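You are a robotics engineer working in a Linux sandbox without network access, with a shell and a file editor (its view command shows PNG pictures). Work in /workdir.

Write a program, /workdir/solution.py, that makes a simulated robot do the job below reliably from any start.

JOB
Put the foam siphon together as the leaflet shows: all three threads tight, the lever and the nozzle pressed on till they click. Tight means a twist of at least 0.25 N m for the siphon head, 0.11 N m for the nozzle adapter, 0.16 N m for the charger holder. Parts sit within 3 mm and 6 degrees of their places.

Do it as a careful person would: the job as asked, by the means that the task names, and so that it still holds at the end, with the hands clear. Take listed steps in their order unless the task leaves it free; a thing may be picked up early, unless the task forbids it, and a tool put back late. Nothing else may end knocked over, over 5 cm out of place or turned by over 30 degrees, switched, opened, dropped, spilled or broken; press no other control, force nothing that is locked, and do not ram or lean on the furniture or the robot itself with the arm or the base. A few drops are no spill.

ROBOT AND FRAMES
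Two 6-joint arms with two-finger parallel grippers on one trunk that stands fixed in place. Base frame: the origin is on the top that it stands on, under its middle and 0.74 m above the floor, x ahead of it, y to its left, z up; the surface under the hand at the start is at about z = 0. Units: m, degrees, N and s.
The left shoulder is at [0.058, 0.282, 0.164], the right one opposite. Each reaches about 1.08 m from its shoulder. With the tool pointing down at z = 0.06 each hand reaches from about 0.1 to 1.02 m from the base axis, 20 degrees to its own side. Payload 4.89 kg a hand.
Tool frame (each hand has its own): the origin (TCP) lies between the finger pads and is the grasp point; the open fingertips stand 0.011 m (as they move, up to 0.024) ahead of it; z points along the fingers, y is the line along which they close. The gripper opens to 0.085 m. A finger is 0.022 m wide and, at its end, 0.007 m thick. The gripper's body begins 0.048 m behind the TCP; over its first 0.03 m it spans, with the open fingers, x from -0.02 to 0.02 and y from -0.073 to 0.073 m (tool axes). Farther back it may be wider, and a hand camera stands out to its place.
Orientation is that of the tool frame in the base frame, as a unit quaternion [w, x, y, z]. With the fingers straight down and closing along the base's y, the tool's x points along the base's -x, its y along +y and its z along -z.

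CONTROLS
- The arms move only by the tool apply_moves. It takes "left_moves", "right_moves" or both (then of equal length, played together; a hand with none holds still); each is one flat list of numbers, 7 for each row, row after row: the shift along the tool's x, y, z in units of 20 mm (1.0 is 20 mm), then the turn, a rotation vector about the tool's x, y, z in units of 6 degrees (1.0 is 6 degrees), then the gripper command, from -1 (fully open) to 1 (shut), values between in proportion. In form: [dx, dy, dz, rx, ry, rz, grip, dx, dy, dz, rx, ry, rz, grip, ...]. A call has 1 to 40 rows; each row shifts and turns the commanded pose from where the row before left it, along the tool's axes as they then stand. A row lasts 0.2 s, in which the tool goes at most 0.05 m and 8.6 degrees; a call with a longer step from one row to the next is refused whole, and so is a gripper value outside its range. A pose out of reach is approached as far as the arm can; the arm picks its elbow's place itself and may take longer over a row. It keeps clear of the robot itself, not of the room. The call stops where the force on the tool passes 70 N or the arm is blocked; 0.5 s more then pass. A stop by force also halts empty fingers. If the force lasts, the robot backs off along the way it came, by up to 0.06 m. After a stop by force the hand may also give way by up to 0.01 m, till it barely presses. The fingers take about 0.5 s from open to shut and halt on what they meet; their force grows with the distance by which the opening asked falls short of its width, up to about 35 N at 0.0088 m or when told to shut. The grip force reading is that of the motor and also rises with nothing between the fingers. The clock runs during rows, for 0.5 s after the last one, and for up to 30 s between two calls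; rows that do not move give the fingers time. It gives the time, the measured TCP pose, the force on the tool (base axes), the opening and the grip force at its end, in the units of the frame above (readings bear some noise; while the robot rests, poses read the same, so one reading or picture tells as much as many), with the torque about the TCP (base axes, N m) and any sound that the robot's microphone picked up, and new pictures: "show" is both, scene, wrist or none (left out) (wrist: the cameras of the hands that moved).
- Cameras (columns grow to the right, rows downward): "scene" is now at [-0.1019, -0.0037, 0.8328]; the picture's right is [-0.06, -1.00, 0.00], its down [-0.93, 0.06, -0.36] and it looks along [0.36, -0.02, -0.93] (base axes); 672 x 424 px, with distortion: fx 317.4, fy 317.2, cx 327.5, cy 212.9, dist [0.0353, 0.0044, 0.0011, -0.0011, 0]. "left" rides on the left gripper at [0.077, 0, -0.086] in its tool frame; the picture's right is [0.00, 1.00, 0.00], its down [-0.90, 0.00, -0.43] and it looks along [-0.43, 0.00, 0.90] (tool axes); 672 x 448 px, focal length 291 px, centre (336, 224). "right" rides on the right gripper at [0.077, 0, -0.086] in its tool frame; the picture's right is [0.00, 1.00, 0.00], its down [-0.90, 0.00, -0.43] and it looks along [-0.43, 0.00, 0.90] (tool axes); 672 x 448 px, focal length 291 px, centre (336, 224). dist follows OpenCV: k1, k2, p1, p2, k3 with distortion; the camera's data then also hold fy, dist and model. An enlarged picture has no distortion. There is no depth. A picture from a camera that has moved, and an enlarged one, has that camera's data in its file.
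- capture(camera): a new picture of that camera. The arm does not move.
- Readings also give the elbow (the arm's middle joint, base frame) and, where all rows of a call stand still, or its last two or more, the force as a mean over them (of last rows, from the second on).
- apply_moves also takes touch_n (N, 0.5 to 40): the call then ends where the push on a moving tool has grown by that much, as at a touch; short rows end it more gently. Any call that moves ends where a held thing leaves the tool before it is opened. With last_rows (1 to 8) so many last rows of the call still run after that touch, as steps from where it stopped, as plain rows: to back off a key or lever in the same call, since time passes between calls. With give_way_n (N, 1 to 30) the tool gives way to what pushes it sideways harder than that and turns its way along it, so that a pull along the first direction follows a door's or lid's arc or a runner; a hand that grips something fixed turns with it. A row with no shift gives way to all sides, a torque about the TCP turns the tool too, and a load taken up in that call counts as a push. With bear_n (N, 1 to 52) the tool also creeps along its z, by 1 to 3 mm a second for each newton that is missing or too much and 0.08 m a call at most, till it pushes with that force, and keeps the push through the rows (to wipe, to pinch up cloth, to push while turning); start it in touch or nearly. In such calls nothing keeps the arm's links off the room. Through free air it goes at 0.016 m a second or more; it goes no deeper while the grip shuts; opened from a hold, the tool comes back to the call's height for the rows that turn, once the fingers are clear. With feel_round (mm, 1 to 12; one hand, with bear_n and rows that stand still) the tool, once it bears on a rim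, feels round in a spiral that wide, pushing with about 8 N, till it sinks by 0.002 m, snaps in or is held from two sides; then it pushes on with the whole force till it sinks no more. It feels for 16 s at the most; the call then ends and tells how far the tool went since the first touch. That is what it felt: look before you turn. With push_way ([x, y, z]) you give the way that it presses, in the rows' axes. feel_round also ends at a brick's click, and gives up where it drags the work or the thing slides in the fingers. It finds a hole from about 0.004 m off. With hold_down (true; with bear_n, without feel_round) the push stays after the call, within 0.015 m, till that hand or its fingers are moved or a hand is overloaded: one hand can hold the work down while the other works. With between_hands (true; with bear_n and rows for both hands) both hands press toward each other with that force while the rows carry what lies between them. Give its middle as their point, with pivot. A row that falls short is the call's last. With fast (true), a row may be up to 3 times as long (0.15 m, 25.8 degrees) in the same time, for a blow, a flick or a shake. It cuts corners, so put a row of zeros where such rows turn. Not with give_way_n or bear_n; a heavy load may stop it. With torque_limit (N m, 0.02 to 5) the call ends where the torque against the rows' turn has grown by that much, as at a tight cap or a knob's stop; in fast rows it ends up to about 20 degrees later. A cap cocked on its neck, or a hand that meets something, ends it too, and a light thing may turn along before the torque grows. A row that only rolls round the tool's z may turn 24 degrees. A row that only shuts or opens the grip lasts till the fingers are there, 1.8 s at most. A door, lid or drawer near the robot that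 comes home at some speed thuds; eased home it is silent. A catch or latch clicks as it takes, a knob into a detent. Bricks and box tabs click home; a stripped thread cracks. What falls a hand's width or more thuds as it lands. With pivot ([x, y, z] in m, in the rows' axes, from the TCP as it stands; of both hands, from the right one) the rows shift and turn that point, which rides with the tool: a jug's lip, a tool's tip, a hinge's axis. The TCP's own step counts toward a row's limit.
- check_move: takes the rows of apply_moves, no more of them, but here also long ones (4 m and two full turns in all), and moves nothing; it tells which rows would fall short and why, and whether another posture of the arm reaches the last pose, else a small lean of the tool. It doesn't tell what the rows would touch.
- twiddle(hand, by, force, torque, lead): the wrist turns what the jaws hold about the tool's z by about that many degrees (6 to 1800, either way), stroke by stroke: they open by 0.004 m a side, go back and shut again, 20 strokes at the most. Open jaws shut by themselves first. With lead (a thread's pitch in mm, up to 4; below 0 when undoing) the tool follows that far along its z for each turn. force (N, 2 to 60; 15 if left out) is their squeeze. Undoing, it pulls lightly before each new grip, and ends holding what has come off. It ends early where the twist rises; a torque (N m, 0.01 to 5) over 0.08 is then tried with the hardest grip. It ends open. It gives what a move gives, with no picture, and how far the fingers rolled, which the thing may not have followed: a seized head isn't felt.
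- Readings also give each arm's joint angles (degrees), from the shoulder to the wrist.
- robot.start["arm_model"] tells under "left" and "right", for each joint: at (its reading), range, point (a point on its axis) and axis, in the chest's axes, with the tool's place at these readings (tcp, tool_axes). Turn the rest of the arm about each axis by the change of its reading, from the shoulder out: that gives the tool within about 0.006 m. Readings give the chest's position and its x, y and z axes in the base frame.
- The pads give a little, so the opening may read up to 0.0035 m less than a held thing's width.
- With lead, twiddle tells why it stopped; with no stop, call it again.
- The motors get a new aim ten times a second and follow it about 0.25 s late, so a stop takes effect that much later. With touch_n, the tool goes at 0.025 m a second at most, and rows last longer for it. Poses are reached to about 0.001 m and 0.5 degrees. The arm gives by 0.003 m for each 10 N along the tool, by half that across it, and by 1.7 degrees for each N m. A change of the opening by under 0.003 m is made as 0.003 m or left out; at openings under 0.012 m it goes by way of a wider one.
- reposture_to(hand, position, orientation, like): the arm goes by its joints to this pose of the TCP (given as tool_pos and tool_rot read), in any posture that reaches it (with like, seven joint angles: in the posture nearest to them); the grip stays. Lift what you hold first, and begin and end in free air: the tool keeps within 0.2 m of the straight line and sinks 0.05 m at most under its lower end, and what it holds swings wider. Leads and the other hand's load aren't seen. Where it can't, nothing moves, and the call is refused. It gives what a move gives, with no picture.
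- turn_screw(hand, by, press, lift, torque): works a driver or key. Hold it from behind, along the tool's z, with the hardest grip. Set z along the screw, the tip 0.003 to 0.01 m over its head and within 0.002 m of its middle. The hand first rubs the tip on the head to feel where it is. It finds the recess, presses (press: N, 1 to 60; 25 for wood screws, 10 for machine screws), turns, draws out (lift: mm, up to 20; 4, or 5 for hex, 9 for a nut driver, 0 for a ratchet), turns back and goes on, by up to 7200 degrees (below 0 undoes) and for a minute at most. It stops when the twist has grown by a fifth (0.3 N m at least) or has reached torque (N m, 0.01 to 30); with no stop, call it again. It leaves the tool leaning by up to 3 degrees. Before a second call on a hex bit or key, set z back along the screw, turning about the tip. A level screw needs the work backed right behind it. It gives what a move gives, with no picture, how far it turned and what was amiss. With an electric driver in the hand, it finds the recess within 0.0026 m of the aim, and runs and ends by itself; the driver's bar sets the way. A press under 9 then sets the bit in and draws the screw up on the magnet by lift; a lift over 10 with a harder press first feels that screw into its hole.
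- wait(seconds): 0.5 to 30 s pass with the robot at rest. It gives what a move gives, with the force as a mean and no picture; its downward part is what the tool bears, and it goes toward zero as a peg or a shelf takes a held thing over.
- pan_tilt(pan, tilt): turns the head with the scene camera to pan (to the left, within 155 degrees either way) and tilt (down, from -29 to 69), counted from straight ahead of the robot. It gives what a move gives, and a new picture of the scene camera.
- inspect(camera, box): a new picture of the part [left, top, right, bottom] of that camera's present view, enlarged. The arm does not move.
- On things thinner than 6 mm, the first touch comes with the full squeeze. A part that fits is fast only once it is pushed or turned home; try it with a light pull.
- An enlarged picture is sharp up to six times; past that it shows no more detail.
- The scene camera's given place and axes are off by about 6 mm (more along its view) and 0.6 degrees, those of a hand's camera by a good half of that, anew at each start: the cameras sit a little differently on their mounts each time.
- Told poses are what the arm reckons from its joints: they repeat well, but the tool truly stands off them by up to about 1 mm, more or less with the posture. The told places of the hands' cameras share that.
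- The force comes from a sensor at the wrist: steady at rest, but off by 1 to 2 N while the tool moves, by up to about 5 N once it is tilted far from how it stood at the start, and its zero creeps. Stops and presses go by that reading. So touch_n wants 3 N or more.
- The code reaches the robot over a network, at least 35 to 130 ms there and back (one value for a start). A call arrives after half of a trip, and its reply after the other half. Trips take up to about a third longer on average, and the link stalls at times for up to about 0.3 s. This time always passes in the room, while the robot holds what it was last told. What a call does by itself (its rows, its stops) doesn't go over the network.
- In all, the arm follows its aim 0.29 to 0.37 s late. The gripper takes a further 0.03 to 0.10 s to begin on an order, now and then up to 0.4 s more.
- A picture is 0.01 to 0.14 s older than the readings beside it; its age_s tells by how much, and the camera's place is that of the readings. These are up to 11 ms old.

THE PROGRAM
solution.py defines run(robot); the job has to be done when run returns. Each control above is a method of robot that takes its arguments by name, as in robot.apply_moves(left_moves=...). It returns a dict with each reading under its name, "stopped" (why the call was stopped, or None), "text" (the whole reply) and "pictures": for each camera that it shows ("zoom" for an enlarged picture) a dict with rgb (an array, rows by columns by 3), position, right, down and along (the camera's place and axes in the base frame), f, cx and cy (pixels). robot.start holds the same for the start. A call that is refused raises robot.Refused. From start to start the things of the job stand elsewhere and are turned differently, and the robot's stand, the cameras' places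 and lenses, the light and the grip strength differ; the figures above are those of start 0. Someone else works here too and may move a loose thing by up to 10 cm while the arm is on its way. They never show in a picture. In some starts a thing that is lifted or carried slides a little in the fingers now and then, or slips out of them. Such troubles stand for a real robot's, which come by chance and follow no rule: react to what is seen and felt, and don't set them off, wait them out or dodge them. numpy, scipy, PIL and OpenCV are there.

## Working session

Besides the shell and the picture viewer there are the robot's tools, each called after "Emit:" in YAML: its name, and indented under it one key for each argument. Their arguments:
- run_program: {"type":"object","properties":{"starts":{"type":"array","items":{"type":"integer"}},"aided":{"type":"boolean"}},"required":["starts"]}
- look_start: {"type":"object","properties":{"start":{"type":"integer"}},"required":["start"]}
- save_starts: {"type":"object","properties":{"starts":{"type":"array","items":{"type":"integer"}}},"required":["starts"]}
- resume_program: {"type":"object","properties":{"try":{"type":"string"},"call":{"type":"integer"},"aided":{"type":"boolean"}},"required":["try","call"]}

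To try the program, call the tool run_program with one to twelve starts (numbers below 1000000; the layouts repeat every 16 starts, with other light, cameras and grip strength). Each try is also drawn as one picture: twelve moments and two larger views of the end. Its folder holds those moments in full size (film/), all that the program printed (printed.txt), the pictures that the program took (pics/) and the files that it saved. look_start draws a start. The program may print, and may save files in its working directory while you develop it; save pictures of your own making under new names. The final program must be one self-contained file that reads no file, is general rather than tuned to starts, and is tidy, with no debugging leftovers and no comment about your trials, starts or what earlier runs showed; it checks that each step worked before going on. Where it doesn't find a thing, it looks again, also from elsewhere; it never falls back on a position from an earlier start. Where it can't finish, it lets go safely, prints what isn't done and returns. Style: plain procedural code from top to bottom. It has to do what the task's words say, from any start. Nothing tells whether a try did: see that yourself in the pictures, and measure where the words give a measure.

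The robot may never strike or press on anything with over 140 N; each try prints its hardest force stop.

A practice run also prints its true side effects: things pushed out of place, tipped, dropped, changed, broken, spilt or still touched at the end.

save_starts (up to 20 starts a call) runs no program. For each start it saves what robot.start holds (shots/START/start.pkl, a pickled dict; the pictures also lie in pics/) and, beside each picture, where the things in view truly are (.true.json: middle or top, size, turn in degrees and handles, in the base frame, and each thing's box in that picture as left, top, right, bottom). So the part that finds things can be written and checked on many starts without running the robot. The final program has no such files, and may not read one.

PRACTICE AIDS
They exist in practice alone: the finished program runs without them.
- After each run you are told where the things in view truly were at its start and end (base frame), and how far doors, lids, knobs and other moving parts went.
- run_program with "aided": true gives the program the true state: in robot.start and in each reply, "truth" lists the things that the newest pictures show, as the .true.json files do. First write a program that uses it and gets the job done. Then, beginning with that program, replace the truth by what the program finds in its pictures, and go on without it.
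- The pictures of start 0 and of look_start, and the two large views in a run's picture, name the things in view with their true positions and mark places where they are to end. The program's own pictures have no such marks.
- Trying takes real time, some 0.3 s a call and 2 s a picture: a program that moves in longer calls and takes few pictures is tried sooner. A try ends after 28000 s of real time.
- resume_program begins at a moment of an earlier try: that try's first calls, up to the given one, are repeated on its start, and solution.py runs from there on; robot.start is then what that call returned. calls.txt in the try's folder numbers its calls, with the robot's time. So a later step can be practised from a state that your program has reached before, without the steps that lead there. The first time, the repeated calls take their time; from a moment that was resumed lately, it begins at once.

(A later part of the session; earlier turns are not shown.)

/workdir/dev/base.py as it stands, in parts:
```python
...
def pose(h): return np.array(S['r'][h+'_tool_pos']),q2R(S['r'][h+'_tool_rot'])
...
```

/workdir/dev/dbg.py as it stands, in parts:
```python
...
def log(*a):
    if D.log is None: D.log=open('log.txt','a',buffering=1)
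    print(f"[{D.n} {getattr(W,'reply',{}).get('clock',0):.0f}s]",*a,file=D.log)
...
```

Emit:
run_program:
  starts: [0,1,2,3,4,5,6,7]
  aided: true

```text
start 0: the program ran to its end; ended at 1193 s after 526 calls; force stops 0; side effects: none; picture: runs/041_start0/film.png
truly, at the start (base frame, m): siphon bottle middle [0.295, 0.043, 0.073], turned -170.0 degrees; infusion sieve middle [0.38, 0.203, 0.018], turned -84.0 degrees; head gasket middle [0.24, 0.15, 0.023], turned 90.0 degrees; piston valve middle [0.178, 0.19, 0.012], turned 179.0 degrees; gas charger middle [0.144, -0.162, 0.033], turned 38.0 degrees; siphon head middle [0.087, 0.148, 0.028], turned 38.0 degrees; nozzle adapter middle [0.205, -0.216, 0.011], turned 28.0 degrees; siphon lever middle [0.406, 0.116, 0.008], turned -36.0 degrees; charger holder middle [0.161, 0.053, 0.015], turned -117.0 degrees; foam nozzle middle [0.111, -0.018, 0.008], turned 63.0 degrees; siphon leaflet middle [0.587, 0.032, 0.133], turned -90.0 degrees; gun valve middle [0.347, -0.401, 0.029], turned 90.0 degrees
truly, at the end (base frame, m): siphon bottle middle [0.294, 0.041, 0.073], turned -174.0 degrees; siphon head middle [0.294, 0.041, 0.162], turned 30.0 degrees; nozzle adapter middle [0.281, 0.034, 0.189], turned 172.0 degrees; siphon lever middle [0.311, 0.006, 0.169], turned 30.0 degrees; charger holder middle [0.307, 0.049, 0.216], turned 139.0 degrees; foam nozzle middle [0.111, -0.018, 0.008], turned 63.0 degrees
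Not done: holder, nozzle
calls 526 real 1494

start 1: the program ran to its end; ended at 353 s after 155 calls; force stops 0; side effects: none; picture: runs/041_start1/film.png
truly, at the start (base frame, m): siphon bottle middle [0.324, 0.107, 0.073], turned -35.0 degrees; infusion sieve middle [0.413, 0.099, 0.018], turned -95.0 degrees; head gasket middle [0.248, 0.212, 0.023], turned 98.0 degrees; piston valve middle [0.126, 0.272, 0.012], turned -165.0 degrees; gas charger middle [0.401, 0.204, 0.033], turned 72.0 degrees; siphon head middle [0.257, 0.423, 0.028], turned -50.0 degrees; nozzle adapter middle [0.055, 0.072, 0.011], turned -172.0 degrees; siphon lever middle [0.196, -0.121, 0.006], turned 122.0 degrees; charger holder middle [0.131, 0.087, 0.015], turned -27.0 degrees; foam nozzle middle [0.401, -0.177, 0.008], turned 123.0 degrees; siphon leaflet middle [0.588, 0.215, 0.133], turned -100.0 degrees; charger rack middle [0.302, -0.065, 0.019], turned -79.0 degrees; sieve rack middle [0.281, 0.263, 0.017], turned -82.0 degrees
truly, at the end (base frame, m): siphon bottle middle [0.324, 0.107, 0.073], turned -35.0 degrees; infusion sieve middle [0.324, 0.106, 0.14], turned -75.0 degrees; head gasket middle [0.324, 0.107, 0.151], turned 81.0 degrees; piston valve middle [0.126, 0.272, 0.012], turned -165.0 degrees; gas charger middle [0.401, 0.204, 0.033], turned 72.0 degrees; siphon head middle [0.257, 0.423, 0.028], turned -50.0 degrees; nozzle adapter middle [0.055, 0.072, 0.011], turned -172.0 degrees; siphon lever middle [0.196, -0.121, 0.006], turned 122.0 degrees; charger holder middle [0.131, 0.087, 0.015], turned -27.0 degrees; foam nozzle middle [0.401, -0.177, 0.008], turned 123.0 degrees
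Not done: head, valve, adapter, lever, charger, holder, nozzle
calls 155 real 366

start 2: the program ran to its end; ended at 1396 s after 588 calls; force stops 0; side effects: none; picture: runs/041_start2/film.png
truly, at the start (base frame, m): siphon bottle middle [0.308, 0.015, 0.073], turned 38.0 degrees; infusion sieve middle [0.088, 0.142, 0.018], turned -42.0 degrees; head gasket middle [0.221, 0.162, 0.023], turned 94.0 degrees; gas charger middle [0.154, 0.007, 0.033], turned -37.0 degrees; siphon head middle [-0.005, 0.213, 0.028], turned 9.0 degrees; nozzle adapter middle [0.088, -0.035, 0.011], turned -100.0 degrees; siphon lever middle [0.219, 0.077, 0.008], turned -85.0 degrees; charger holder middle [0.083, -0.107, 0.015], turned -89.0 degrees; foam nozzle middle [0.366, -0.129, 0.008], turned -40.0 degrees; siphon leaflet middle [0.535, 0.144, 0.133], turned -83.0 degrees; gun valve middle [0.297, -0.401, 0.029], turned 90.0 degrees; gun valve middle [0.297, -0.449, 0.029], turned 90.0 degrees; gun valve middle [0.252, -0.401, 0.029], turned 90.0 degrees; gun valve middle [0.252, -0.449, 0.029], turned 90.0 degrees; soda gun leaflet middle [0.529, -0.64, 0.133], turned -90.0 degrees; gun valve middle [0.207, -0.401, 0.029], turned 90.0 degrees
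truly, at the end (base frame, m): siphon bottle middle [0.306, 0.014, 0.073], turned 29.0 degrees; infusion sieve middle [0.306, 0.014, 0.14], turned -72.0 degrees; head gasket middle [0.306, 0.014, 0.15], turned 66.0 degrees; piston valve middle [0.301, 0.027, 0.18], turned -172.0 degrees; gas charger middle [0.311, -0.001, 0.2], turned -45.0 degrees; siphon head middle [0.306, 0.014, 0.162], turned -72.0 degrees; nozzle adapter middle [0.301, 0.028, 0.189], turned -34.0 degrees; siphon lever middle [0.268, 0.004, 0.169], turned -71.0 degrees; charger holder middle [0.31, -0.001, 0.216], turned 40.0 degrees; foam nozzle middle [0.366, -0.129, 0.008], turned -40.0 degrees
Not done: holder, nozzle
calls 588 real 1810

start 3: the program ran to its end; ended at 357 s after 137 calls; force stops 0; side effects: none; picture: runs/041_start3/film.png
truly, at the start (base frame, m): siphon bottle middle [0.125, 0.1, 0.073], turned -168.0 degrees; infusion sieve middle [0.13, 0.295, 0.018], turned 37.0 degrees; head gasket middle [0.249, 0.277, 0.023], turned 96.0 degrees; gas charger middle [0.216, 0.182, 0.033], turned 176.0 degrees; siphon head middle [0.399, 0.172, 0.028], turned 87.0 degrees; nozzle adapter middle [0.217, -0.178, 0.011], turned -90.0 degrees; siphon lever middle [0.391, -0.149, 0.008], turned 33.0 degrees; charger holder middle [0.228, 0.095, 0.015], turned -78.0 degrees; foam nozzle middle [0.312, 0.077, 0.008], turned -11.0 degrees; siphon leaflet middle [0.562, 0.093, 0.133], turned -92.0 degrees; charger rack middle [0.302, -0.037, 0.019], turned -89.0 degrees; gun valve middle [0.347, -0.301, 0.029], turned 90.0 degrees
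truly, at the end (base frame, m): siphon bottle middle [0.299, -0.2, 0.073], turned 138.0 degrees; infusion sieve middle [0.299, -0.199, 0.14], turned -27.0 degrees; head gasket middle [0.243, 0.276, 0.021], turned 80.0 degrees; piston valve middle [0.202, 0.398, 0.02], turned -35.0 degrees; gas charger middle [0.216, 0.182, 0.033], turned 176.0 degrees; siphon head middle [0.399, 0.172, 0.028], turned 87.0 degrees; nozzle adapter middle [0.217, -0.178, 0.011], turned -90.0 degrees; siphon lever middle [0.391, -0.149, 0.008], turned 33.0 degrees; charger holder middle [0.228, 0.095, 0.015], turned -78.0 degrees; foam nozzle middle [0.312, 0.077, 0.008], turned -11.0 degrees
Not done: gasket, head, valve, adapter, lever, charger, holder, nozzle
calls 137 real 356

start 4: the program ran to its end; ended at 370 s after 149 calls; force stops 0; side effects: none; picture: runs/041_start4/film.png
truly, at the start (base frame, m): siphon bottle middle [0.297, 0.049, 0.073], turned 14.0 degrees; infusion sieve middle [0.158, -0.071, 0.018], turned -141.0 degrees; head gasket middle [0.23, 0.144, 0.023], turned 88.0 degrees; piston valve middle [0.323, -0.015, 0.012], turned -67.0 degrees; gas charger middle [0.08, -0.245, 0.033], turned -94.0 degrees; siphon head middle [0.142, 0.287, 0.028], turned -141.0 degrees; nozzle adapter middle [0.198, -0.257, 0.011], turned 59.0 degrees; siphon lever middle [0.345, -0.067, 0.016], turned -121.0 degrees; charger holder middle [0.403, -0.168, 0.023], turned -134.0 degrees; foam nozzle middle [0.177, 0.056, 0.008], turned 108.0 degrees; siphon leaflet middle [0.571, 0.148, 0.133], turned -99.0 degrees; gun valve middle [0.348, -0.401, 0.029], turned 90.0 degrees; gun valve middle [0.348, -0.449, 0.029], turned 90.0 degrees; gun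 valve middle [0.303, -0.401, 0.029], turned 90.0 degrees; gun valve middle [0.303, -0.449, 0.029], turned 90.0 degrees; soda gun leaflet middle [0.579, -0.64, 0.133], turned -90.0 degrees
truly, at the end (base frame, m): siphon bottle middle [0.297, 0.049, 0.073], turned 14.0 degrees; infusion sieve middle [0.297, 0.049, 0.14], turned -161.0 degrees; head gasket middle [0.329, 0.091, 0.009], turned 133.0 degrees; piston valve middle [0.323, -0.015, 0.012], turned -67.0 degrees; gas charger middle [0.08, -0.245, 0.033], turned -94.0 degrees; siphon head middle [0.142, 0.287, 0.028], turned -141.0 degrees; nozzle adapter middle [0.198, -0.257, 0.011], turned 59.0 degrees; siphon lever middle [0.345, -0.067, 0.016], turned -121.0 degrees; charger holder middle [0.403, -0.168, 0.023], turned -134.0 degrees; foam nozzle middle [0.177, 0.056, 0.008], turned 108.0 degrees
Not done: gasket, head, valve, adapter, lever, charger, holder, nozzle
calls 149 real 369

start 5: the program crashed; ended at 229 s after 118 calls; force stops 0; side effects: fs bottle is still touched; picture: runs/041_start5/film.png
truly, at the start (base frame, m): siphon bottle middle [0.384, -0.08, 0.073], turned -28.0 degrees; infusion sieve middle [0.159, 0.126, 0.018], turned 176.0 degrees; head gasket middle [0.267, 0.126, 0.023], turned 74.0 degrees; piston valve middle [0.318, 0.219, 0.02], turned 33.0 degrees; gas charger middle [0.159, -0.116, 0.041], turned 47.0 degrees; siphon head middle [0.025, 0.223, 0.028], turned 179.0 degrees; nozzle adapter middle [0.292, -0.238, 0.011], turned -161.0 degrees; siphon lever middle [0.16, -0.219, 0.008], turned -10.0 degrees; charger holder middle [0.253, -0.058, 0.023], turned 99.0 degrees; foam nozzle middle [0.244, -0.173, 0.014], turned -27.0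 degrees; soda gun leaflet middle [0.579, -0.64, 0.133], turned -90.0 degrees; siphon leaflet middle [0.576, 0.057, 0.133], turned -98.0 degrees; gun valve middle [0.347, -0.449, 0.029], turned 90.0 degrees; gun valve middle [0.347, -0.401, 0.029], turned 90.0 degrees; gun valve middle [0.302, -0.449, 0.029], turned 90.0 degrees; gun valve middle [0.302, -0.401, 0.029], turned 90.0 degrees
truly, at the end (base frame, m): siphon bottle middle [0.383, -0.08, 0.073], turned -28.0 degrees; infusion sieve middle [0.384, -0.081, 0.14], turned 136.0 degrees; head gasket middle [0.384, -0.08, 0.151], turned 49.0 degrees; piston valve middle [0.318, 0.219, 0.02], turned 33.0 degrees; gas charger middle [0.159, -0.116, 0.041], turned 47.0 degrees; siphon head middle [0.163, 0.321, 0.024], turned 64.0 degrees; nozzle adapter middle [0.292, -0.238, 0.011], turned -161.0 degrees; siphon lever middle [0.16, -0.219, 0.008], turned -10.0 degrees; charger holder middle [0.253, -0.058, 0.023], turned 99.0 degrees; foam nozzle middle [0.244, -0.173, 0.014], turned -27.0 degrees; charger rack middle [0.21, -0.087, 0.019], turned -60.0 degrees; siphon leaflet middle [0.576, 0.057, 0.133], turned -98.0 degrees; sieve rack middle [0.318, 0.158, 0.017], turned -106.0 degrees; gun valve middle [0.347, -0.401, 0.029], turned 90.0 degrees; gun valve middle [0.302, -0.401, 0.029], turned 90.0 degrees; gun valve middle [0.257, -0.401, 0.029], turned 90.0 degrees
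calls 118 real 295
Traceback (most recent call last):
  File "solution.py", line 1800, in run
    try: run1(robot) if 'run1' in globals() else _run(Proxy(robot))
                                                 ~~~~^^^^^^^^^^^^^^
  File "solution.py", line 1736, in run
    if attempt(add_part, name, tries > 1):
       ~~~~~~~^^^^^^^^^^^^^^^^^^^^^^^^^^^
  File "solution.py", line 1793, in attempt
    try: step(*a)
         ~~~~^^^^
  File "solution.py", line 1708, in add_part
    put_in(name, plan)
    ~~~~~~^^^^^^^^^^^^
  File "solution.py", line 1564, in put_in
    check_load(hand)
    ~~~~~~~~~~^^^^^^
  File "solution.py", line 1197, in check_load
    load = joined({name: inverse(pads) @ W.grip[hand]})
  File "solution.py", line 1190, in joined
    for name, pose in poses.items() for solid in SHAPES[name].solids])
                                                 ~~~~~~^^^^^^
KeyError: None

start 6: the program ran to its end; ended at 559 s after 253 calls; force stops 0; side effects: none; picture: runs/041_start6/film.png
truly, at the start (base frame, m): siphon bottle middle [0.223, 0.034, 0.073], turned -14.0 degrees; infusion sieve middle [0.409, 0.263, 0.018], turned 42.0 degrees; head gasket middle [0.24, 0.15, 0.023], turned 90.0 degrees; gas charger middle [0.097, -0.008, 0.033], turned 120.0 degrees; siphon head middle [0.24, 0.351, 0.028], turned 34.0 degrees; nozzle adapter middle [0.205, -0.206, 0.019], turned 82.0 degrees; siphon lever middle [0.387, -0.168, 0.008], turned 24.0 degrees; charger holder middle [0.122, 0.137, 0.015], turned 69.0 degrees; foam nozzle middle [0.406, 0.129, 0.008], turned -32.0 degrees; siphon leaflet middle [0.581, 0.09, 0.133], turned -98.0 degrees; charger rack middle [0.267, -0.165, 0.019], turned -82.0 degrees
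truly, at the end (base frame, m): siphon bottle middle [0.223, 0.035, 0.073], turned -16.0 degrees; infusion sieve middle [0.223, 0.036, 0.14], turned 20.0 degrees; head gasket middle [0.223, 0.036, 0.15], turned 85.0 degrees; piston valve middle [0.209, 0.032, 0.18], turned -56.0 degrees; gas charger middle [0.097, -0.008, 0.033], turned 120.0 degrees; siphon head middle [0.223, 0.035, 0.162], turned 14.0 degrees; nozzle adapter middle [0.205, -0.206, 0.019], turned 82.0 degrees; siphon lever middle [0.387, -0.168, 0.008], turned 24.0 degrees; charger holder middle [0.122, 0.137, 0.015], turned 69.0 degrees; foam nozzle middle [0.406, 0.129, 0.008], turned -32.0 degrees
Not done: valve, adapter, lever, charger, holder, nozzle
calls 253 real 731

start 7: the program ran to its end; ended at 1767 s after 770 calls; force stops 0; side effects: none; picture: runs/041_start7/film.png
truly, at the start (base frame, m): siphon bottle middle [0.272, 0.055, 0.073], turned 126.0 degrees; infusion sieve middle [0.061, 0.204, 0.018], turned 53.0 degrees; head gasket middle [0.24, 0.15, 0.023], turned 90.0 degrees; piston valve middle [0.121, 0.172, 0.012], turned -22.0 degrees; gas charger middle [0.41, 0.02, 0.033], turned -166.0 degrees; siphon head middle [0.375, 0.117, 0.032], turned -44.0 degrees; nozzle adapter middle [0.164, 0.049, 0.011], turned -135.0 degrees; siphon lever middle [0.397, 0.222, 0.008], turned -85.0 degrees; charger holder middle [0.248, -0.067, 0.023], turned 99.0 degrees; foam nozzle middle [0.322, -0.021, 0.008], turned 7.0 degrees; siphon leaflet middle [0.558, -0.068, 0.133], turned -88.0 degrees; gun valve middle [0.348, -0.401, 0.029], turned 90.0 degrees
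truly, at the end (base frame, m): siphon bottle middle [0.385, 0.103, 0.029], turned 137.0 degrees; piston valve middle [0.121, 0.172, 0.012], turned -22.0 degrees; gas charger middle [0.41, 0.02, 0.033], turned -166.0 degrees; siphon head middle [0.448, 0.172, 0.029], turned 138.0 degrees; nozzle adapter middle [0.164, 0.049, 0.011], turned -135.0 degrees; siphon lever middle [0.397, 0.222, 0.008], turned -85.0 degrees; charger holder middle [0.248, -0.067, 0.023], turned 99.0 degrees; foam nozzle middle [0.322, -0.021, 0.008], turned 7.0 degrees
Not done: head, valve, adapter, lever, charger, holder, nozzle
calls 770 real 1737
```

```bash
cd /workdir
grep -v "saved\|stroke\| start " runs/041_start0/log.txt | cut -c1-170 | sed 's/ yaw[-0-9]* tilt[0-9]* T@[0-9]*/ T/' | head -120
```

```text
[44 110s] close sieve [0.8  0.8  0.41 0.33 0.32 0.29 0.27] [379.8 202.5  18. ] T[380 203  18] yaw-84 tilt0
[44 110s] way right 0 0 30
[47 119s] hover sieve 0.57 [ 0.1  0.3  0.  -0.1  0.  -0. ] [379.8 202.5  18. ] T[380 203  18] yaw-84 tilt0
[52 126s] load sieve 0.59 0.6 [-0.4  0.  -0.8 -0.   0.8  0. ] [379.6 202.4  78. ] T[380 203  78] yaw-84 tilt0
[52 126s] plan sieve right 340 (180, 0) False
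[54 128s] siphon 0.76 [-0.2  0.7  0. ] [294.9  42.7  73. ] T[295  43  73] yaw-170 tilt0
[55 128s] load sieve 0.61 0.62 [-0.1 -0.  -0.   0.   0.2 -0. ] [321.2  73.6 213.9] T[321  74 214] yaw-104 tilt0
[59 137s] in sieve [ -0.1  -0.2 122.4  -0.4   0.2   0. ]
[62 140s] siphon 0.53 [-0.2 -0.3 -0. ] [294.7  43.4  73. ] T[295  43  73] yaw-170 tilt0
[62 140s] seat sieve 0.67 [ -0.4  -0.2 122.2  -0.3   0.1   0. ] [294.1  43.2 140.2] T[295  44 140] yaw-104 tilt0
[68 154s] close gasket [0.79 0.79 0.79 0.79 0.79 0.59 0.59] [240.1 149.8  22.5] T[240 150  23] yaw90 tilt0
[68 154s] way right 0 0 44
[71 164s] hover gasket 0.72 [-0.1  0.1  0.2  0.1 -0.  -0. ] [240.1 149.8  22.5] T[240 150  23] yaw90 tilt0
[74 169s] light 0.043100000000000006 1.8 0.0441
[76 171s] load gasket 0.24 0.45 [-0.1  0.2  5.4  1.5  0.3  0. ] [239.8 149.9  83.1] T[240 150  78] yaw90 tilt1
[76 171s] plan gasket right 0 (180, 0) False
[78 174s] siphon 0.6 [ 0.1  0.2 -0. ] [294.5  43.1  73. ] T[295  43  73] yaw-170 tilt0
[79 174s] load gasket 0.4 0.66 [-0.5  0.1  2.   0.2 -1.   0.3] [324.9  68.2 210.7] T[324  68 209] yaw71 tilt1
[83 181s] in gasket [-0.1 -0.  30.4  0.1 -0.3  0. ]
[86 184s] siphon 0.6 [ 0.2  0.1 -0. ] [294.6  43.3  73. ] T[295  43  73] yaw-170 tilt0
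[86 184s] seat gasket 0.65 [-0.5 -1.3 26.4  0.5 -0.2 -0. ] [293.9  42.4 150.9] T[294  42 151] yaw71 tilt0
[94 209s] close head [0.72 0.72 0.72 0.46 0.44 0.39 0.34] [ 86.8 147.8  28. ] T[ 87 148  28] yaw38 tilt0
[94 209s] way left 0 0 58
[97 221s] hover head 0.56 [ 0.2 -0.2  0.1 -0.   0.1 -0.3] [ 86.8 147.8  28. ] T[ 87 148  28] yaw38 tilt0
[102 229s] load head 0.62 0.63 [ 0.1  0.1 -0.   0.1 -0.5  0.1] [ 87.  147.6  88.5] T[ 87 148  88] yaw38 tilt0
[102 229s] plan head left 40 (360, 180) True
[104 234s] siphon 0.52 [ 0.3 -0.2  0. ] [294.8  43.5  73. ] T[295  43  73] yaw-170 tilt0
[111 254s] siphon 0.53 [ 0.3  0.8 -0. ] [295.   43.3  73. ] T[295  44  73] yaw-171 tilt0
[112 254s] load head 0.6 0.6 [ 0.  -0.  -0.   0.1 -0.   0.1] [321.4  12.1 235. ] T[321  12 235] yaw40 tilt0
[116 262s] in head [  0.4  -0.  152.1   0.1  -0.3   0.1]
[117 262s] STOP stopped in row 4 (left hand): it sank and bears again, or is held from two sides; the commanded pose is now the measured one
[117 272s] felt head [ -2.5   0.6 140.3  -0.4  -1.   -0.4] the left tool went since the first touch: [-0.0037, -0.0011, 0.0004] | stopped in row 4 (left hand): it sank an
[120 275s] siphon 0.43 [-3.1 -0.8 39.4] [295.3  44.2 168. ] T[292  43 168] yaw40 tilt1
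[120 275s] seat head 0.59 [  0.2  -0.  140.8  -0.5  -0.4  -0.1] [292.1  43.5 168.8] T[292  43 168] yaw40 tilt1
[145 333s] tight head 173 [0.01, 0.27, 0.42, 0.21, 0.26, 0.64]
[148 336s] siphon 0.33 [ 1.4 -0.9 -8.1] [292.2  43.3 161. ] T[292  44 162] yaw31 tilt1
[148 336s] TROUBLE add_part the siphon can't be made out
[154 359s] plan head left 280 (300, 200) True
[157 371s] siphon 0.51 [ 1.2 -2.6 -8. ] [292.2  43.3 161. ] T[295  44 162] yaw31 tilt0
[164 389s] siphon 0.52 [0.3 0.5 0.2] [295.  44. 161.] T[294  45 162] yaw31 tilt0
[165 389s] siphon 0.46 [ 0.2  0.2 -1.3] [294.7  44.5 168. ] T[294  45 162] yaw31 tilt0
[165 389s] seat head 0.6 [ -0.   -0.3 134.2  -0.2   0.    0.5] [294.7  44.6 162.2] T[294  45 162] yaw31 tilt0
[179 410s] tight head 1239 [1.0]
[182 413s] siphon 0.48 [ 0.2 -2.3  1.1] [294.6  44.8 161. ] T[296  44 162] yaw32 tilt0
[182 413s] seat head 0.56 [ -0.3   0.2 134.5  -0.6  -0.3   0.2] [296.1  44.  162.5] T[296  44 162] yaw32 tilt0
[191 438s] close valve [0.82 0.82 0.5  0.47 0.38 0.33 0.28] [178.1 189.9  12. ] T[178 190  12] yaw179 tilt0
[191 438s] way right 0 0 12
[194 442s] hover valve 0.67 [-0.2 -0.4  0.   0.  -0.   0. ] [178.1 189.9  12. ] T[178 190  12] yaw179 tilt0
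[199 449s] load valve 0.62 0.65 [ 0.1  0.3 -0.2  0.3 -1.5  0. ] [178.6 188.8  72. ] T[178 189  72] yaw179 tilt1
[199 449s] plan valve right 300 (180, 0) False
[201 452s] siphon 0.46 [-0.7  0.8  0.1] [296.7  43.9 161. ] T[296  44 162] yaw32 tilt0
[202 452s] load valve 0.69 0.7 [ 0.3  0.1  0.1  0.1 -0.9  0. ] [313.1  62.8 242.9] T[313  63 243] yaw150 tilt1
[206 460s] in valve [ 0.2  0.3 35.5 -0.1 -0.1  0.1]
[209 463s] siphon 0.52 [0.7 0.2 0.1] [295.6  43.6 161. ] T[296  44 162] yaw32 tilt0
[209 463s] seat valve 0.57 [ 0.1 -0.5 35.9  1.3  0.1  0. ] [282.4  35.6 180.9] T[283  36 180] yaw150 tilt0
[218 492s] close adapter [0.75 0.75 0.52 0.51 0.42 0.41 0.35] [ 205.  -216.6   10.4] T[ 205 -216   11] yaw28 tilt90
[218 492s] way left 1 0 21
[221 498s] hover adapter 0.61 [ 0.4 -0.1  0.1  0.   0.   1.1] [ 205.  -216.6   10.4] T[ 205 -216   11] yaw28 tilt90
[226 504s] load adapter 0.61 0.62 [-0.1 -0.  -0.1  0.   0.7  0.3] [ 205.2 -217.    70.1] T[ 205 -217   70] yaw28 tilt90
[231 517s] load adapter 0.61 0.64 [ 0.1 -0.  -0.2 -0.   0.4 -0. ] [ 223.8 -159.1  107. ] T[ 224 -158  107] yaw12 tilt45
[233 517s] meet adapter 0.89 [-0.1  0.2 -0.3  0.5  0.4  0.2] [ 223.8 -159.1  106.9] T[ 224 -158  107] yaw12 tilt45
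[239 525s] load adapter 0.47 0.52 [ 0.1 -0.4  0.1 -0.6  0.1  0. ] [ 224.  -159.   106.4] T[ 224 -159  106] yaw13 tilt45
[239 525s] plan adapter right 200 (40, -40) True
[241 534s] siphon 0.5 [-0.6  0.   0.6] [295.7  44.3 161. ] T[296  44 162] yaw32 tilt0
[251 567s] siphon 0.53 [-0.6  0.2 -0.1] [295.4  43.8 161. ] T[295  43 162] yaw32 tilt0
[252 567s] load adapter 0.57 0.57 [-0.7 -0.4  0.6 -0.5  0.7  0. ] [307.6  67.7 259.2] T[308  68 258] yaw-150 tilt0
[256 576s] in adapter [-0.5 -0.2 42.2  0.   0.1  0.2]
[259 579s] siphon 0.54 [ 0.4  0.1 -0.2] [295.   43.4 161. ] T[295  44 162] yaw32 tilt0
[259 579s] seat adapter 0.7 [ 0.4 -0.  42.1  0.  -0.1 -0. ] [281.8  35.4 193.1] T[282  36 192] yaw-149 tilt0
[310 666s] tight adapter -1 [0.08, 0.11, 0.09, 0.12, 0.12, 0.13, 0.15, 0.16, 0.16, 0.19, 0.19, 0.1, 0.19, 0.12, 0.05, 0.18, 0.2, 0.21]
[313 669s] siphon 0.45 [ 0.2 -0.6 -3.2] [295.1  43.8 161. ] T[295  44 162] yaw29 tilt0
[313 669s] seat adapter 0.63 [ 0.5 -0.6 38.7  0.4  0.2  0. ] [281.4  36.4 189.7] T[282  36 189] yaw170 tilt0
[323 696s] close lever [0.71 0.71 0.43 0.43 0.36 0.27 0.24] [406.8 115.7   8. ] T[406 116   8] yaw-36 tilt90
[323 696s] way right 1 0 4
[326 706s] hover lever 0.49 [-0.2 -0.4 -0.  -0.   0.  -1.4] [406.8 115.7   8. ] T[406 116   8] yaw-36 tilt90
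[331 712s] load lever 0.51 0.61 [-2.1  0.4  3.  -0.1  2.  -0.2] [407.  115.3  68.1] T[407 116  68] yaw105 tilt90
[336 732s] load lever 0.64 0.64 [ 0.1 -0.5 -0.  -0.7 -0.5  0.6] [425.2  20.6 129.9] T[425  21 130] yaw-71 tilt44
[338 732s] meet lever 0.92 [-0.2  0.2 -0.4 -1.  -0.8 -0.1] [425.1  20.6 129.9] T[425  21 130] yaw-71 tilt44
[344 740s] load lever 0.59 0.63 [-0.7 -0.   0.6 -0.   1.5  0.1] [425.9  20.3 129.4] T[425  20 129] yaw-71 tilt45
[344 740s] plan lever left 0 (180, 0) True
[346 746s] siphon 0.51 [-0.6  0.3  1. ] [295.7  43.7 161. ] T[295  44 162] yaw29 tilt0
[353 764s] siphon 0.52 [-0.   0.9  0.6] [295.1  43.4 161. ] T[294  44 162] yaw30 tilt0
[354 764s] load lever 0.61 0.72 [-1.6 -0.2  0.6 -0.4  3.2 -0.1] [292.5  43.3 233.7] T[293  43 234] yaw29 tilt1
[358 771s] in lever [-0.  -0.4 35.4 -0.2  0.1 -0.4]
[361 774s] siphon 0.5 [-0.  -0.2  0.2] [294.3  43.8 161. ] T[295  44 162] yaw30 tilt0
[361 774s] seat lever 0.68 [-0.6  0.3 33.8 -0.3  0.3 -0.3] [310.5   8.9 168. ] T[311   9 169] yaw29 tilt6
[366 783s] press 18 3.7 
[367 783s] HEARD snap
[367 787s] press 30 4.7 snap
[369 788s] siphon 0.55 [-0.6 -0.9  0.7] [294.4  43.7 161. ] T[295  43 162] yaw29 tilt0
[369 788s] seat lever 0.52 [-0.7  0.7 32.6  0.7 -0.6 -0.6] [311.    8.3 166.4] T[311   7 169] yaw29 tilt0
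[379 817s] close charger [0.78 0.78 0.31 0.3  0.29 0.29 0.24] [ 144.2 -161.9   32.5] T[ 144 -162   33] yaw38 tilt0
[379 817s] way left 0 0 18
[382 821s] hover charger 0.7 [ 0.  -0.3  0.1  0.1  0.  -0. ] [ 144.2 -161.9   32.5] T[ 144 -162   33] yaw38 tilt0
[387 828s] load charger 0.61 0.61 [ 0.1 -0.4 -0.1 -0.4 -0.3 -0. ] [ 144.7 -162.2   91.7] T[ 145 -162   92] yaw38 tilt0
[387 828s] plan charger left 20 (180, 0) False
[389 831s] siphon 0.52 [ 1.1  0.6 -2.3] [294.9  42.7 161. ] T[295  44 162] yaw29 tilt0
[390 831s] load charger 0.6 0.57 [-0.   0.2 -0.   0.3  0.1 -0. ] [342.6  30.7 271.5] T[343  31 272] yaw76 tilt0
[394 840s] in charger [-0.3  0.4 34.6  0.2 -0.2 -0.3]
[397 843s] siphon 0.52 [-0.3 -0.3  0. ] [294.9  44.  161. ] T[295  44 162] yaw29 tilt0
[397 843s] seat charger 0.66 [-0.3  1.2 34.8  0.9  0.1 -0. ] [307.5  51.1 200.3] T[307  51 200] yaw73 tilt0
[403 858s] close holder [0.82 0.67 0.62 0.56 0.49 0.32 0.29] [160.9  53.1  15. ] T[161  53  15] yaw-117 tilt90
[403 858s] way left 1 0 30
[406 870s] hover holder 0.46 [ 0.2 -0.3  0.   0.   0.   0.1] [160.9  53.1  15. ] T[161  53  15] yaw-117 tilt90
[411 876s] load holder 0.42 0.49 [-0.9  0.2  0.   0.   1.9  0.3] [161.4  53.   74.8] T[161  53  75] yaw58 tilt90
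[416 894s] load holder 0.46 0.47 [-0.5  0.1  0.2  0.   1.4  0.2] [347.9 208.  116. ] T[347 209 115] yaw97 tilt35
[418 894s] meet holder 0.74 [-0.1  0.3  0.1 -0.2 -0.6  0.1] [348.1 208.1 116.1] T[347 209 115] yaw97 tilt35
[424 903s] load holder 0.51 0.56 [ 1.3  0.1  0.3  0.  -2.3 -0. ] [346.9 208.3 115.7] T[347 209 115] yaw96 tilt35
[424 903s] plan holder right 20 (170, -10) True
[426 908s] siphon 0.47 [0.1 0.6 0.5] [295.   43.6 161. ] T[295  44 162] yaw29 tilt0
[432 922s] siphon 0.5 [-0.4 -0.2  0.3] [294.5  44.  161. ] T[295  43 162] yaw30 tilt0
[433 922s] load holder 0.39 0.41 [ 0.4 -0.4  0.1 -0.6 -1.  -0. ] [333.5  80.6 311.5] T[334  81 311] yaw138 tilt1
[437 934s] in holder [ 0.6 -0.1 54.4 -0.1 -0.1 -0.3]
[440 936s] siphon 0.39 [ 0.3 -0.4 -0.4] [294.5  43.5 161. ] T[295  44 162] yaw30 tilt0
[440 936s] seat holder 0.67 [ 0.3  0.2 54.5 -0.2 -0.9 -0. ] [307.9  51.  217.5] T[308  51 216] yaw139 tilt0
[440 936s] TROUBLE add_part the holder isn't home
[445 959s] plan holder right 20 (170, -10) True
[448 972s] siphon 0.54 [-1.2  0.3  0.5] [295.1  43.6 161. ] T[294  43 162] yaw30 tilt0
[455 990s] siphon 0.5 [-0.9  0.   0.4] [294.2  42.7 160.9] T[294  42 162] yaw30 tilt0
[456 990s] siphon 0.44 [-0.1  0.   0.1] [293.8  42.  160.5] T[294  42 162] yaw30 tilt0
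```

```bash
cd /workdir; cat > dev/lg.sh <<'E'
#!/bin/bash
# lg.sh run_start from to : compact log
awk -F'[[ ]' -v a=${2:-0} -v b=${3:-99999} '$2>=a && $2<=b' /workdir/runs/$1/log.txt | grep -v "saved" | sed 's/ yaw[-0-9]* tilt[0-9]* T@[0-9]*/ T/; s/^\[\([0-9]*\) [0-9]*s\]/\1/; s/  */ /g; s/\[ /[/g; s/ \]/]/g; s/-0\. /0 /g; s/\. / /g; s/-0\.\]/0]/g; s/\.\]/]/g; s/; the commanded pose.*//' | cut -c1-${W:-160}
E
chmod +x dev/lg.sh; echo S1; dev/lg.sh 041_start1 85 120; echo S3; dev/lg.sh 041_start3 0 125; echo S4;  dev/lg.sh 041_start4 60 135
```

```text
S1
85 in gasket [-0.2 0.6 38.5 -0.2 -0.2 -0.3]
88 siphon 0.52 [-0.4 0.9 0] [324.5 106.1 73] T[324 107 73] yaw-35 tilt0
88 seat gasket 0.56 [0.5 -0.3 26.3 0.4 0 0] [324.4 106.6 150.8] T[324 107 151] yaw81 tilt0
88 start head 0
96 close head [0.74 0.74 0.5 0.45 0.43 0.38 0.36] [257.5 422.6 28] T[257 423 28] yaw-50 tilt0
96 way left 0 15 58
99 hover head 0.64 [0 -0.1 0 0 0 0.1] [257.5 422.6 28] T[257 423 28] yaw-50 tilt0
102 TROUBLE add_part the left hand met something on its way in
103 start head 1
109 close head [0.7 0.7 0.7 0.49 0.45 0.42 0.38] [257.4 422.7 28] T[257 423 28] yaw-50 tilt0
109 way left 0 15 58
112 hover head 0.66 [0.2 -0.3 0 0.1 0 0] [257.4 422.7 28] T[257 423 28] yaw-50 tilt0
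115 TROUBLE add_part the left hand met something on its way in
116 start head 2
S3
37 start bottle 0
43 close bottle [0.77 0.77 0.21 0.19 0.15 0.15 0.15] [124.9 100.5 73] T[125 100 73] yaw-168 tilt0
43 way right -1 0 45
46 hover bottle 0.78 [-0.2 0 0.1 -0.1 0 0] [124.9 100.5 73] T[125 100 73] yaw-168 tilt0
51 load bottle 0.84 0.84 [0 0 -0.2 0 0 0] [124.3 100.8 133.2] T[124 100 133] yaw-168 tilt0
54 laid bottle [0.3 -0.2 0]
61 close bottle [0.81 0.81 0.24 0.22 0.21 0.15 0.14] [299.6 -199.8 73] T[299 -200 73] yaw138 tilt0
61 start sieve 0
67 close sieve [0.77 0.77 0.33 0.31 0.31 0.31 0.28] [130.8 295.5 18] T[130 295 18] yaw37 tilt0
67 way right 0 15 30
70 hover sieve 0.59 [0 0.6 0.1 0 0 0] [130.8 295.5 18] T[130 295 18] yaw37 tilt0
75 load sieve 0.53 0.54 [0.2 0 -0.3 -0.1 -0.2 0] [125.2 281.6 74.8] T[125 281 75] yaw37 tilt0
75 plan sieve right 300 (180, 0) False
78 siphon 0.72 [-0.1 0.4 0] [299.6 -199.8 73] T[299 -200 73] yaw138 tilt0
79 load sieve 0.48 0.54 [0.9 0.1 0 0.3 -1.5 -0.1] [337.4 -193 224.6] T[337 -193 224] yaw-27 tilt1
83 in sieve [0.2 1 122.1 0.1 -0.1 -0.2]
86 siphon 0.23 [1.6 0 0] [299.5 -199.4 73] T[299 -200 73] yaw138 tilt0
86 TROUBLE add_part the siphon can't be made out
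88 start sieve 1
88 plan sieve right 20 (180, 0) False
91 siphon 0.49 [0.1 0.4 0] [299.5 -199.4 73] T[299 -200 73] yaw138 tilt0
92 siphon 0.57 [-0.2 -0.7 0] [299.7 -199.1 73] T[299 -200 73] yaw138 tilt0
92 seat sieve 0.7 [-0.3 0.3 122.8 -0.2 -0.4 0] [299.5 -199.2 140.8] T[299 -199 140] yaw-27 tilt0
92 start gasket 0
99 close gasket [0.78 0.78 0.78 0.78 0.75 0.53 0.53] [248.7 277 22.5] T[249 277 23] yaw96 tilt0
99 way right 0 0 44
102 hover gasket 0.67 [0.2 -0.2 0.2 0.1 -0.1 0] [248.7 277 22.5] T[249 277 23] yaw96 tilt0
105 light 0.043100000000000006 2.5 0.0441
106 STOP stopped in row 3 (right hand): the held thing left the tool
107 load gasket 0.22 0.52 [-0.1 0 5.2 0.3 -0.4 0] [248.9 277 82.7] T[249 277 77] yaw96 tilt1
108 load gasket 0.42 0.58 [-0.2 -0.1 2.2 -0.3 -0.6 -0.3] [249.1 277.1 77.5] T[249 277 75] yaw96 tilt1
108 plan gasket right 20 (180, 0) False
109 HEARD thud
110 siphon 0.48 [0.4 1 0] [299.5 -199.8 73] T[299 -200 73] yaw138 tilt0
111 load gasket 0.05 0.09 [-10.9 0.1 13.4 0.3 36.9 -0.1] [337.1 -185.9 210.7] T[243 276 21] yaw80 tilt29
111 TROUBLE add_part the gasket has left the fingers
113 start gasket 1
117 TROUBLE add_part the left hand finds no place to look from
119 start gasket 2
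123 TROUBLE add_part the left hand finds no place to look from
125 start gasket 3
S4
61 siphon 0.43 [0.5 0.2 0] [297.7 48.6 73] T[297 49 73] yaw14 tilt0
61 seat sieve 0.67 [0.2 -0.4 123 -0.4 0.1 0] [298.3 48.5 141] T[297 49 140] yaw-161 tilt0
61 start gasket 0
67 close gasket [0.78 0.78 0.78 0.64 0.64 0.64 0.53] [231.1 143.5 22.5] T[230 144 23] yaw88 tilt0
67 way right 0 0 44
70 hover gasket 0.61 [-0.3 0.2 0.2 0.1 -0.1 0] [231.1 143.5 22.5] T[230 144 23] yaw88 tilt0
73 light 0.043100000000000006 2.3 0.0442
75 load gasket 0.09 0.59 [-0.2 -0.4 8.2 -1.6 -0.2 0] [230.7 143.6 82.5] T[230 144 75] yaw88 tilt2
75 plan gasket right 0 (180, 0) False
76 HEARD thud
77 siphon 0.5 [-0.3 -0.4 0] [298.2 48.8 73] T[297 49 73] yaw14 tilt0
78 load gasket 0.07 0.09 [-7.4 0 12.2 -1.4 23.4 0.1] [329.4 75.2 210.6] T[328 94 9] yaw131 tilt16
78 TROUBLE add_part the gasket has left the fingers
80 start gasket 1
86 close gasket [0.42 0.34 0.33 0.33 0.32 0.27 0.24] [329.4 75.2 2.5] T[328 94 9] yaw131 tilt16
105 close gasket [0.56 0.56 0.56 0.56 0.56 0.56 0.55] [329.1 94 8.8] T[328 94 9] yaw131 tilt16
105 way right -1 44 44
108 hover gasket 0.64 [0 -0.1 0.1 -0.1 0 -2.9] [329.1 94 8.8] T[328 94 9] yaw131 tilt16
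111 TROUBLE add_part the right hand met something on its way in
113 start gasket 2
119 close gasket [0.82 0.82 0.82 0.82 0.82 0.68 0.63] [329.8 92.3 9.1] T[328 93 9] yaw133 tilt17
119 way right -1 29 44
122 hover gasket 0.52 [-1.5 0.9 0 0.1 0 3.7] [329.8 92.3 9.1] T[328 93 9] yaw133 tilt17
125 TROUBLE add_part the right hand met something on its way in
127 start gasket 3
133 close gasket [0.81 0.81 0.81 0.81 0.81 0.62 0.6] [329.6 91.8 9.1] T[328 93 9] yaw133 tilt17
133 way right -1 44 44
```

```bash
cd /workdir; for k in 1 2 5 6 7; do echo S$k; W=130 dev/lg.sh 041_start$k 60 100 | grep "gasket\|light\|HEARD\|STOP" | grep -v "close\|hover\|start\|plan"; done; echo; echo S5; dev/lg.sh 041_start5 95 120; echo S6; dev/lg.sh 041_start6 195 215; echo S7; dev/lg.sh 041_start7 105 260 | grep -v stroke | head -40
```

```text
S1
76 light 0.043100000000000006 0.9 0.0437
78 load gasket 0.63 0.67 [-0.7 0.3 -0.5 1.5 0 -0.1] [247.3 211.4 82.9] T[248 212 83] yaw100 tilt2
81 load gasket 0.6 0.61 [-0.2 0.2 0 0.9 0.5 0.1] [354.4 132.6 210.4] T[354 132 210] yaw81 tilt1
85 in gasket [-0.2 0.6 38.5 -0.2 -0.2 -0.3]
88 seat gasket 0.56 [0.5 -0.3 26.3 0.4 0 0] [324.4 106.6 150.8] T[324 107 151] yaw81 tilt0
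S2
77 light 0.043100000000000006 2.1 0.044
79 load gasket 0.45 0.63 [0.1 -0.3 2.4 -1.3 -0.6 -0.3] [220.9 162.5 83.1] T[220 162 81] yaw95 tilt1
82 load gasket 0.48 0.66 [-0.3 0 2.2 0.1 -0.1 0.1] [338.7 41.3 210.2] T[338 41 209] yaw75 tilt1
86 in gasket [-0.1 0.6 33.1 -0.1 0 -0.2]
89 seat gasket 0.6 [-0.1 -0.2 26.2 0.3 0 0] [308.2 16.3 150.7] T[308 16 151] yaw76 tilt0
S5
75 light 0.043100000000000006 0.2 0.0436
77 light 0.042800000000000005 0.3 0.0436
79 light 0.04252 2.9 0.0436
81 light 0.04276 1.6 0.0436
83 load gasket 0.24 0.69 [0.1 0.2 5.2 0.8 -0.3 0] [266.7 125.2 82] T[267 125 77] yaw74 tilt1
86 load gasket 0.59 0.68 [-0.3 -0.2 1.7 -0.8 0 0.1] [419 -60.1 210.2] T[419 -60 209] yaw49 tilt1
90 in gasket [-0.5 -0.1 31.2 -0.1 -0.2 0.2]
93 seat gasket 0.54 [0.1 -0.4 27.2 -0.6 2.1 0] [383.3 -80.3 151.7] T[384 -79 151] yaw48 tilt0
S6
77 light 0.043100000000000006 1.6 0.0441
79 load gasket 0.24 0.63 [-0.1 0 3.2 0.2 -0.4 0] [240.1 150.8 82.9] T[240 150 80] yaw91 tilt0
82 load gasket 0.45 0.68 [-0.3 -0.3 2.9 -1.4 -0.4 -0.2] [249.6 66.4 211] T[250 66 209] yaw86 tilt2
86 in gasket [-0.4 -0.1 32.4 0.6 0.4 -0.1]
89 seat gasket 0.59 [0.1 -0.1 26.7 0.2 0.3 0] [224.4 35.2 151.3] T[224 34 151] yaw87 tilt0
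S7
76 light 0.043100000000000006 2.1 0.044
78 load gasket 0.19 0.52 [-0.2 -0.3 3.3 -1.1 0 -0.1] [240.1 150.8 82.4] T[240 150 79] yaw91 tilt1
81 load gasket 0.24 0.56 [0 0.2 4.3 0.8 -0.3 -0.3] [291.8 90.8 211.3] T[291 90 208] yaw88 tilt1
85 in gasket [0.2 -0.3 29.8 -0.1 -0.1 0]
88 seat gasket 0.66 [-0.5 -0.3 26.1 0.4 -0.4 0] [271.5 56.4 150.6] T[272 55 151] yaw87 tilt0

S5
99 close head [0.76 0.76 0.76 0.76 0.49 0.46 0.42] [25.3 222.8 28] T[25 223 28] yaw179 tilt0
99 way right 0 0 58
102 hover head 0.54 [0.1 -0.3 0 0 -0.1 0.1] [25.3 222.8 28] T[25 223 28] yaw179 tilt0
107 load head 0.62 0.61 [0.3 0.1 0.2 0.1 -0.5 0.2] [24.7 222.9 86.9] T[25 223 87] yaw179 tilt0
107 plan head right 120 (180, 0) True
108 HEARD thud
108 STOP stopped in row 4 (right hand): the held thing left the tool
109 load head 0.1 0.13 [-8 0.1 16.4 0.1 22.7 0] [24.3 222.5 237.5] T[102 300 38] yaw161 tilt64
109 TROUBLE take_places the head has left the fingers
109 plan head right 40 (180, 0) True
111 siphon 0.5 [-0.2 0 0] [383.7 -80.2 73] T[384 -80 73] yaw-28 tilt0
118 siphon 0.54 [-0.2 -0.7 0] [383.5 -80.2 73] T[383 -80 73] yaw-28 tilt0
118 Traceback (most recent call last):
S6
196 load valve 0.73 0.75 [1.1 -0.2 0.5 -0.4 -0.6 0] [208.2 31.6 240.5] T[208 31 240] yaw-58 tilt0
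196 plan valve right 320 (180, 0) False
198 siphon 0.53 [-0.3 0.3 -0.7] [224.6 36 161] T[223 35 162] yaw15 tilt0
199 load valve 0.72 0.73 [0.2 -0.1 0 -0.1 -0.4 0] [243.1 54.8 242.6] T[243 54 242] yaw-56 tilt1
203 in valve [-0.4 -0.5 35.3 0 0.4 -0.3]
206 siphon 0.51 [0.2 -0.1 0.6] [224.2 36.1 161] T[223 35 162] yaw15 tilt0
206 seat valve 0.64 [0 -0.3 37.2 1.2 -2.1 0] [209 31.9 182.2] T[209 32 180] yaw-57 tilt0
206 TROUBLE add_part the valve doesn't sit in its seat
208 start valve 2
213 close valve [0.68 0 0 0 0 0 0] [209.7 33.2 179.5] T[209 32 180] yaw-57 tilt0
213 way right 0 1 12
S7
111 siphon 0.5 [-1.2 0.6 0] [272.1 56 73] T[271 55 73] yaw125 tilt0
112 load head 0.57 0.57 [-0.1 0 0.1 -0.1 0 -0.1] [291.7 90.3 246.6] T[292 90 246] yaw40 tilt0
116 in head [0.3 -0.1 140.5 0 0 -0.4]
119 siphon 0.6 [0.2 -0.5 40.1] [270.9 56.6 168] T[271 55 168] yaw40 tilt0
119 seat head 0.59 [-0.1 0 140.2 0 -0.1 0] [271.1 56.1 168.2] T[271 55 168] yaw40 tilt0
224 MOVED sieve [0.314, 0.029, 0.142] 223 [0.319, 0.023, 0.136] 34
224 MOVED gasket [0.317, 0.026, 0.151] 223 [0.323, 0.019, 0.145] 34
247 tight head 913 [0.02, -0.05, -0.03, 0.08, 0.06, 0.09, 0.16, 0.09, 0.05, 0.14, 0.11, 0.19, 0.21, 0.26, 0.24, 0.23, 0.27, 0.23, 0.29, 0.18, 0.25, 0.3, 0.26, 0
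248 MOVED bottle [0.298, 0.047, 0.086] 247 [0.285, 0.052, 0.078] 17
248 MOVED sieve [0.332, 0.014, 0.135] 247 [0.305, 0.058, 0.141] 17
248 MOVED gasket [0.336, 0.009, 0.142] 247 [0.308, 0.059, 0.151] 17
250 siphon 0.14 [4.1 6.3 154.8] [271.2 56.2 161] T[311 61 167] yaw-169 tilt17
250 TROUBLE add_part the siphon can't be made out
251 MOVED bottle [0.285, 0.052, 0.078] 250 [0.299, 0.049, 0.077] 28
251 MOVED sieve [0.305, 0.058, 0.141] 250 [0.331, 0.055, 0.136] 28
251 MOVED gasket [0.308, 0.059, 0.151] 250 [0.336, 0.055, 0.145] 28
252 MOVED bottle [0.299, 0.049, 0.077] 251 [0.319, 0.07, 0.075] 37
252 MOVED sieve [0.331, 0.055, 0.136] 251 [0.357, 0.087, 0.127] 37
252 MOVED gasket [0.336, 0.055, 0.145] 251 [0.363, 0.089, 0.136] 37
253 MOVED bottle [0.319, 0.07, 0.075] 252 [0.385, 0.103, 0.029] 90
253 MOVED sieve [0.357, 0.087, 0.127] 252 [0.431, 0.153, 0.027] 88
253 MOVED gasket [0.363, 0.089, 0.136] 252 [0.439, 0.161, 0.027] 86
253 HEARD thud
255 start head 1
255 plan head left 280 (360, 180) True
258 siphon 0.04 [5 -3.4 -5] [271.2 56.2 161] T[448 172 29] yaw138 tilt90
```

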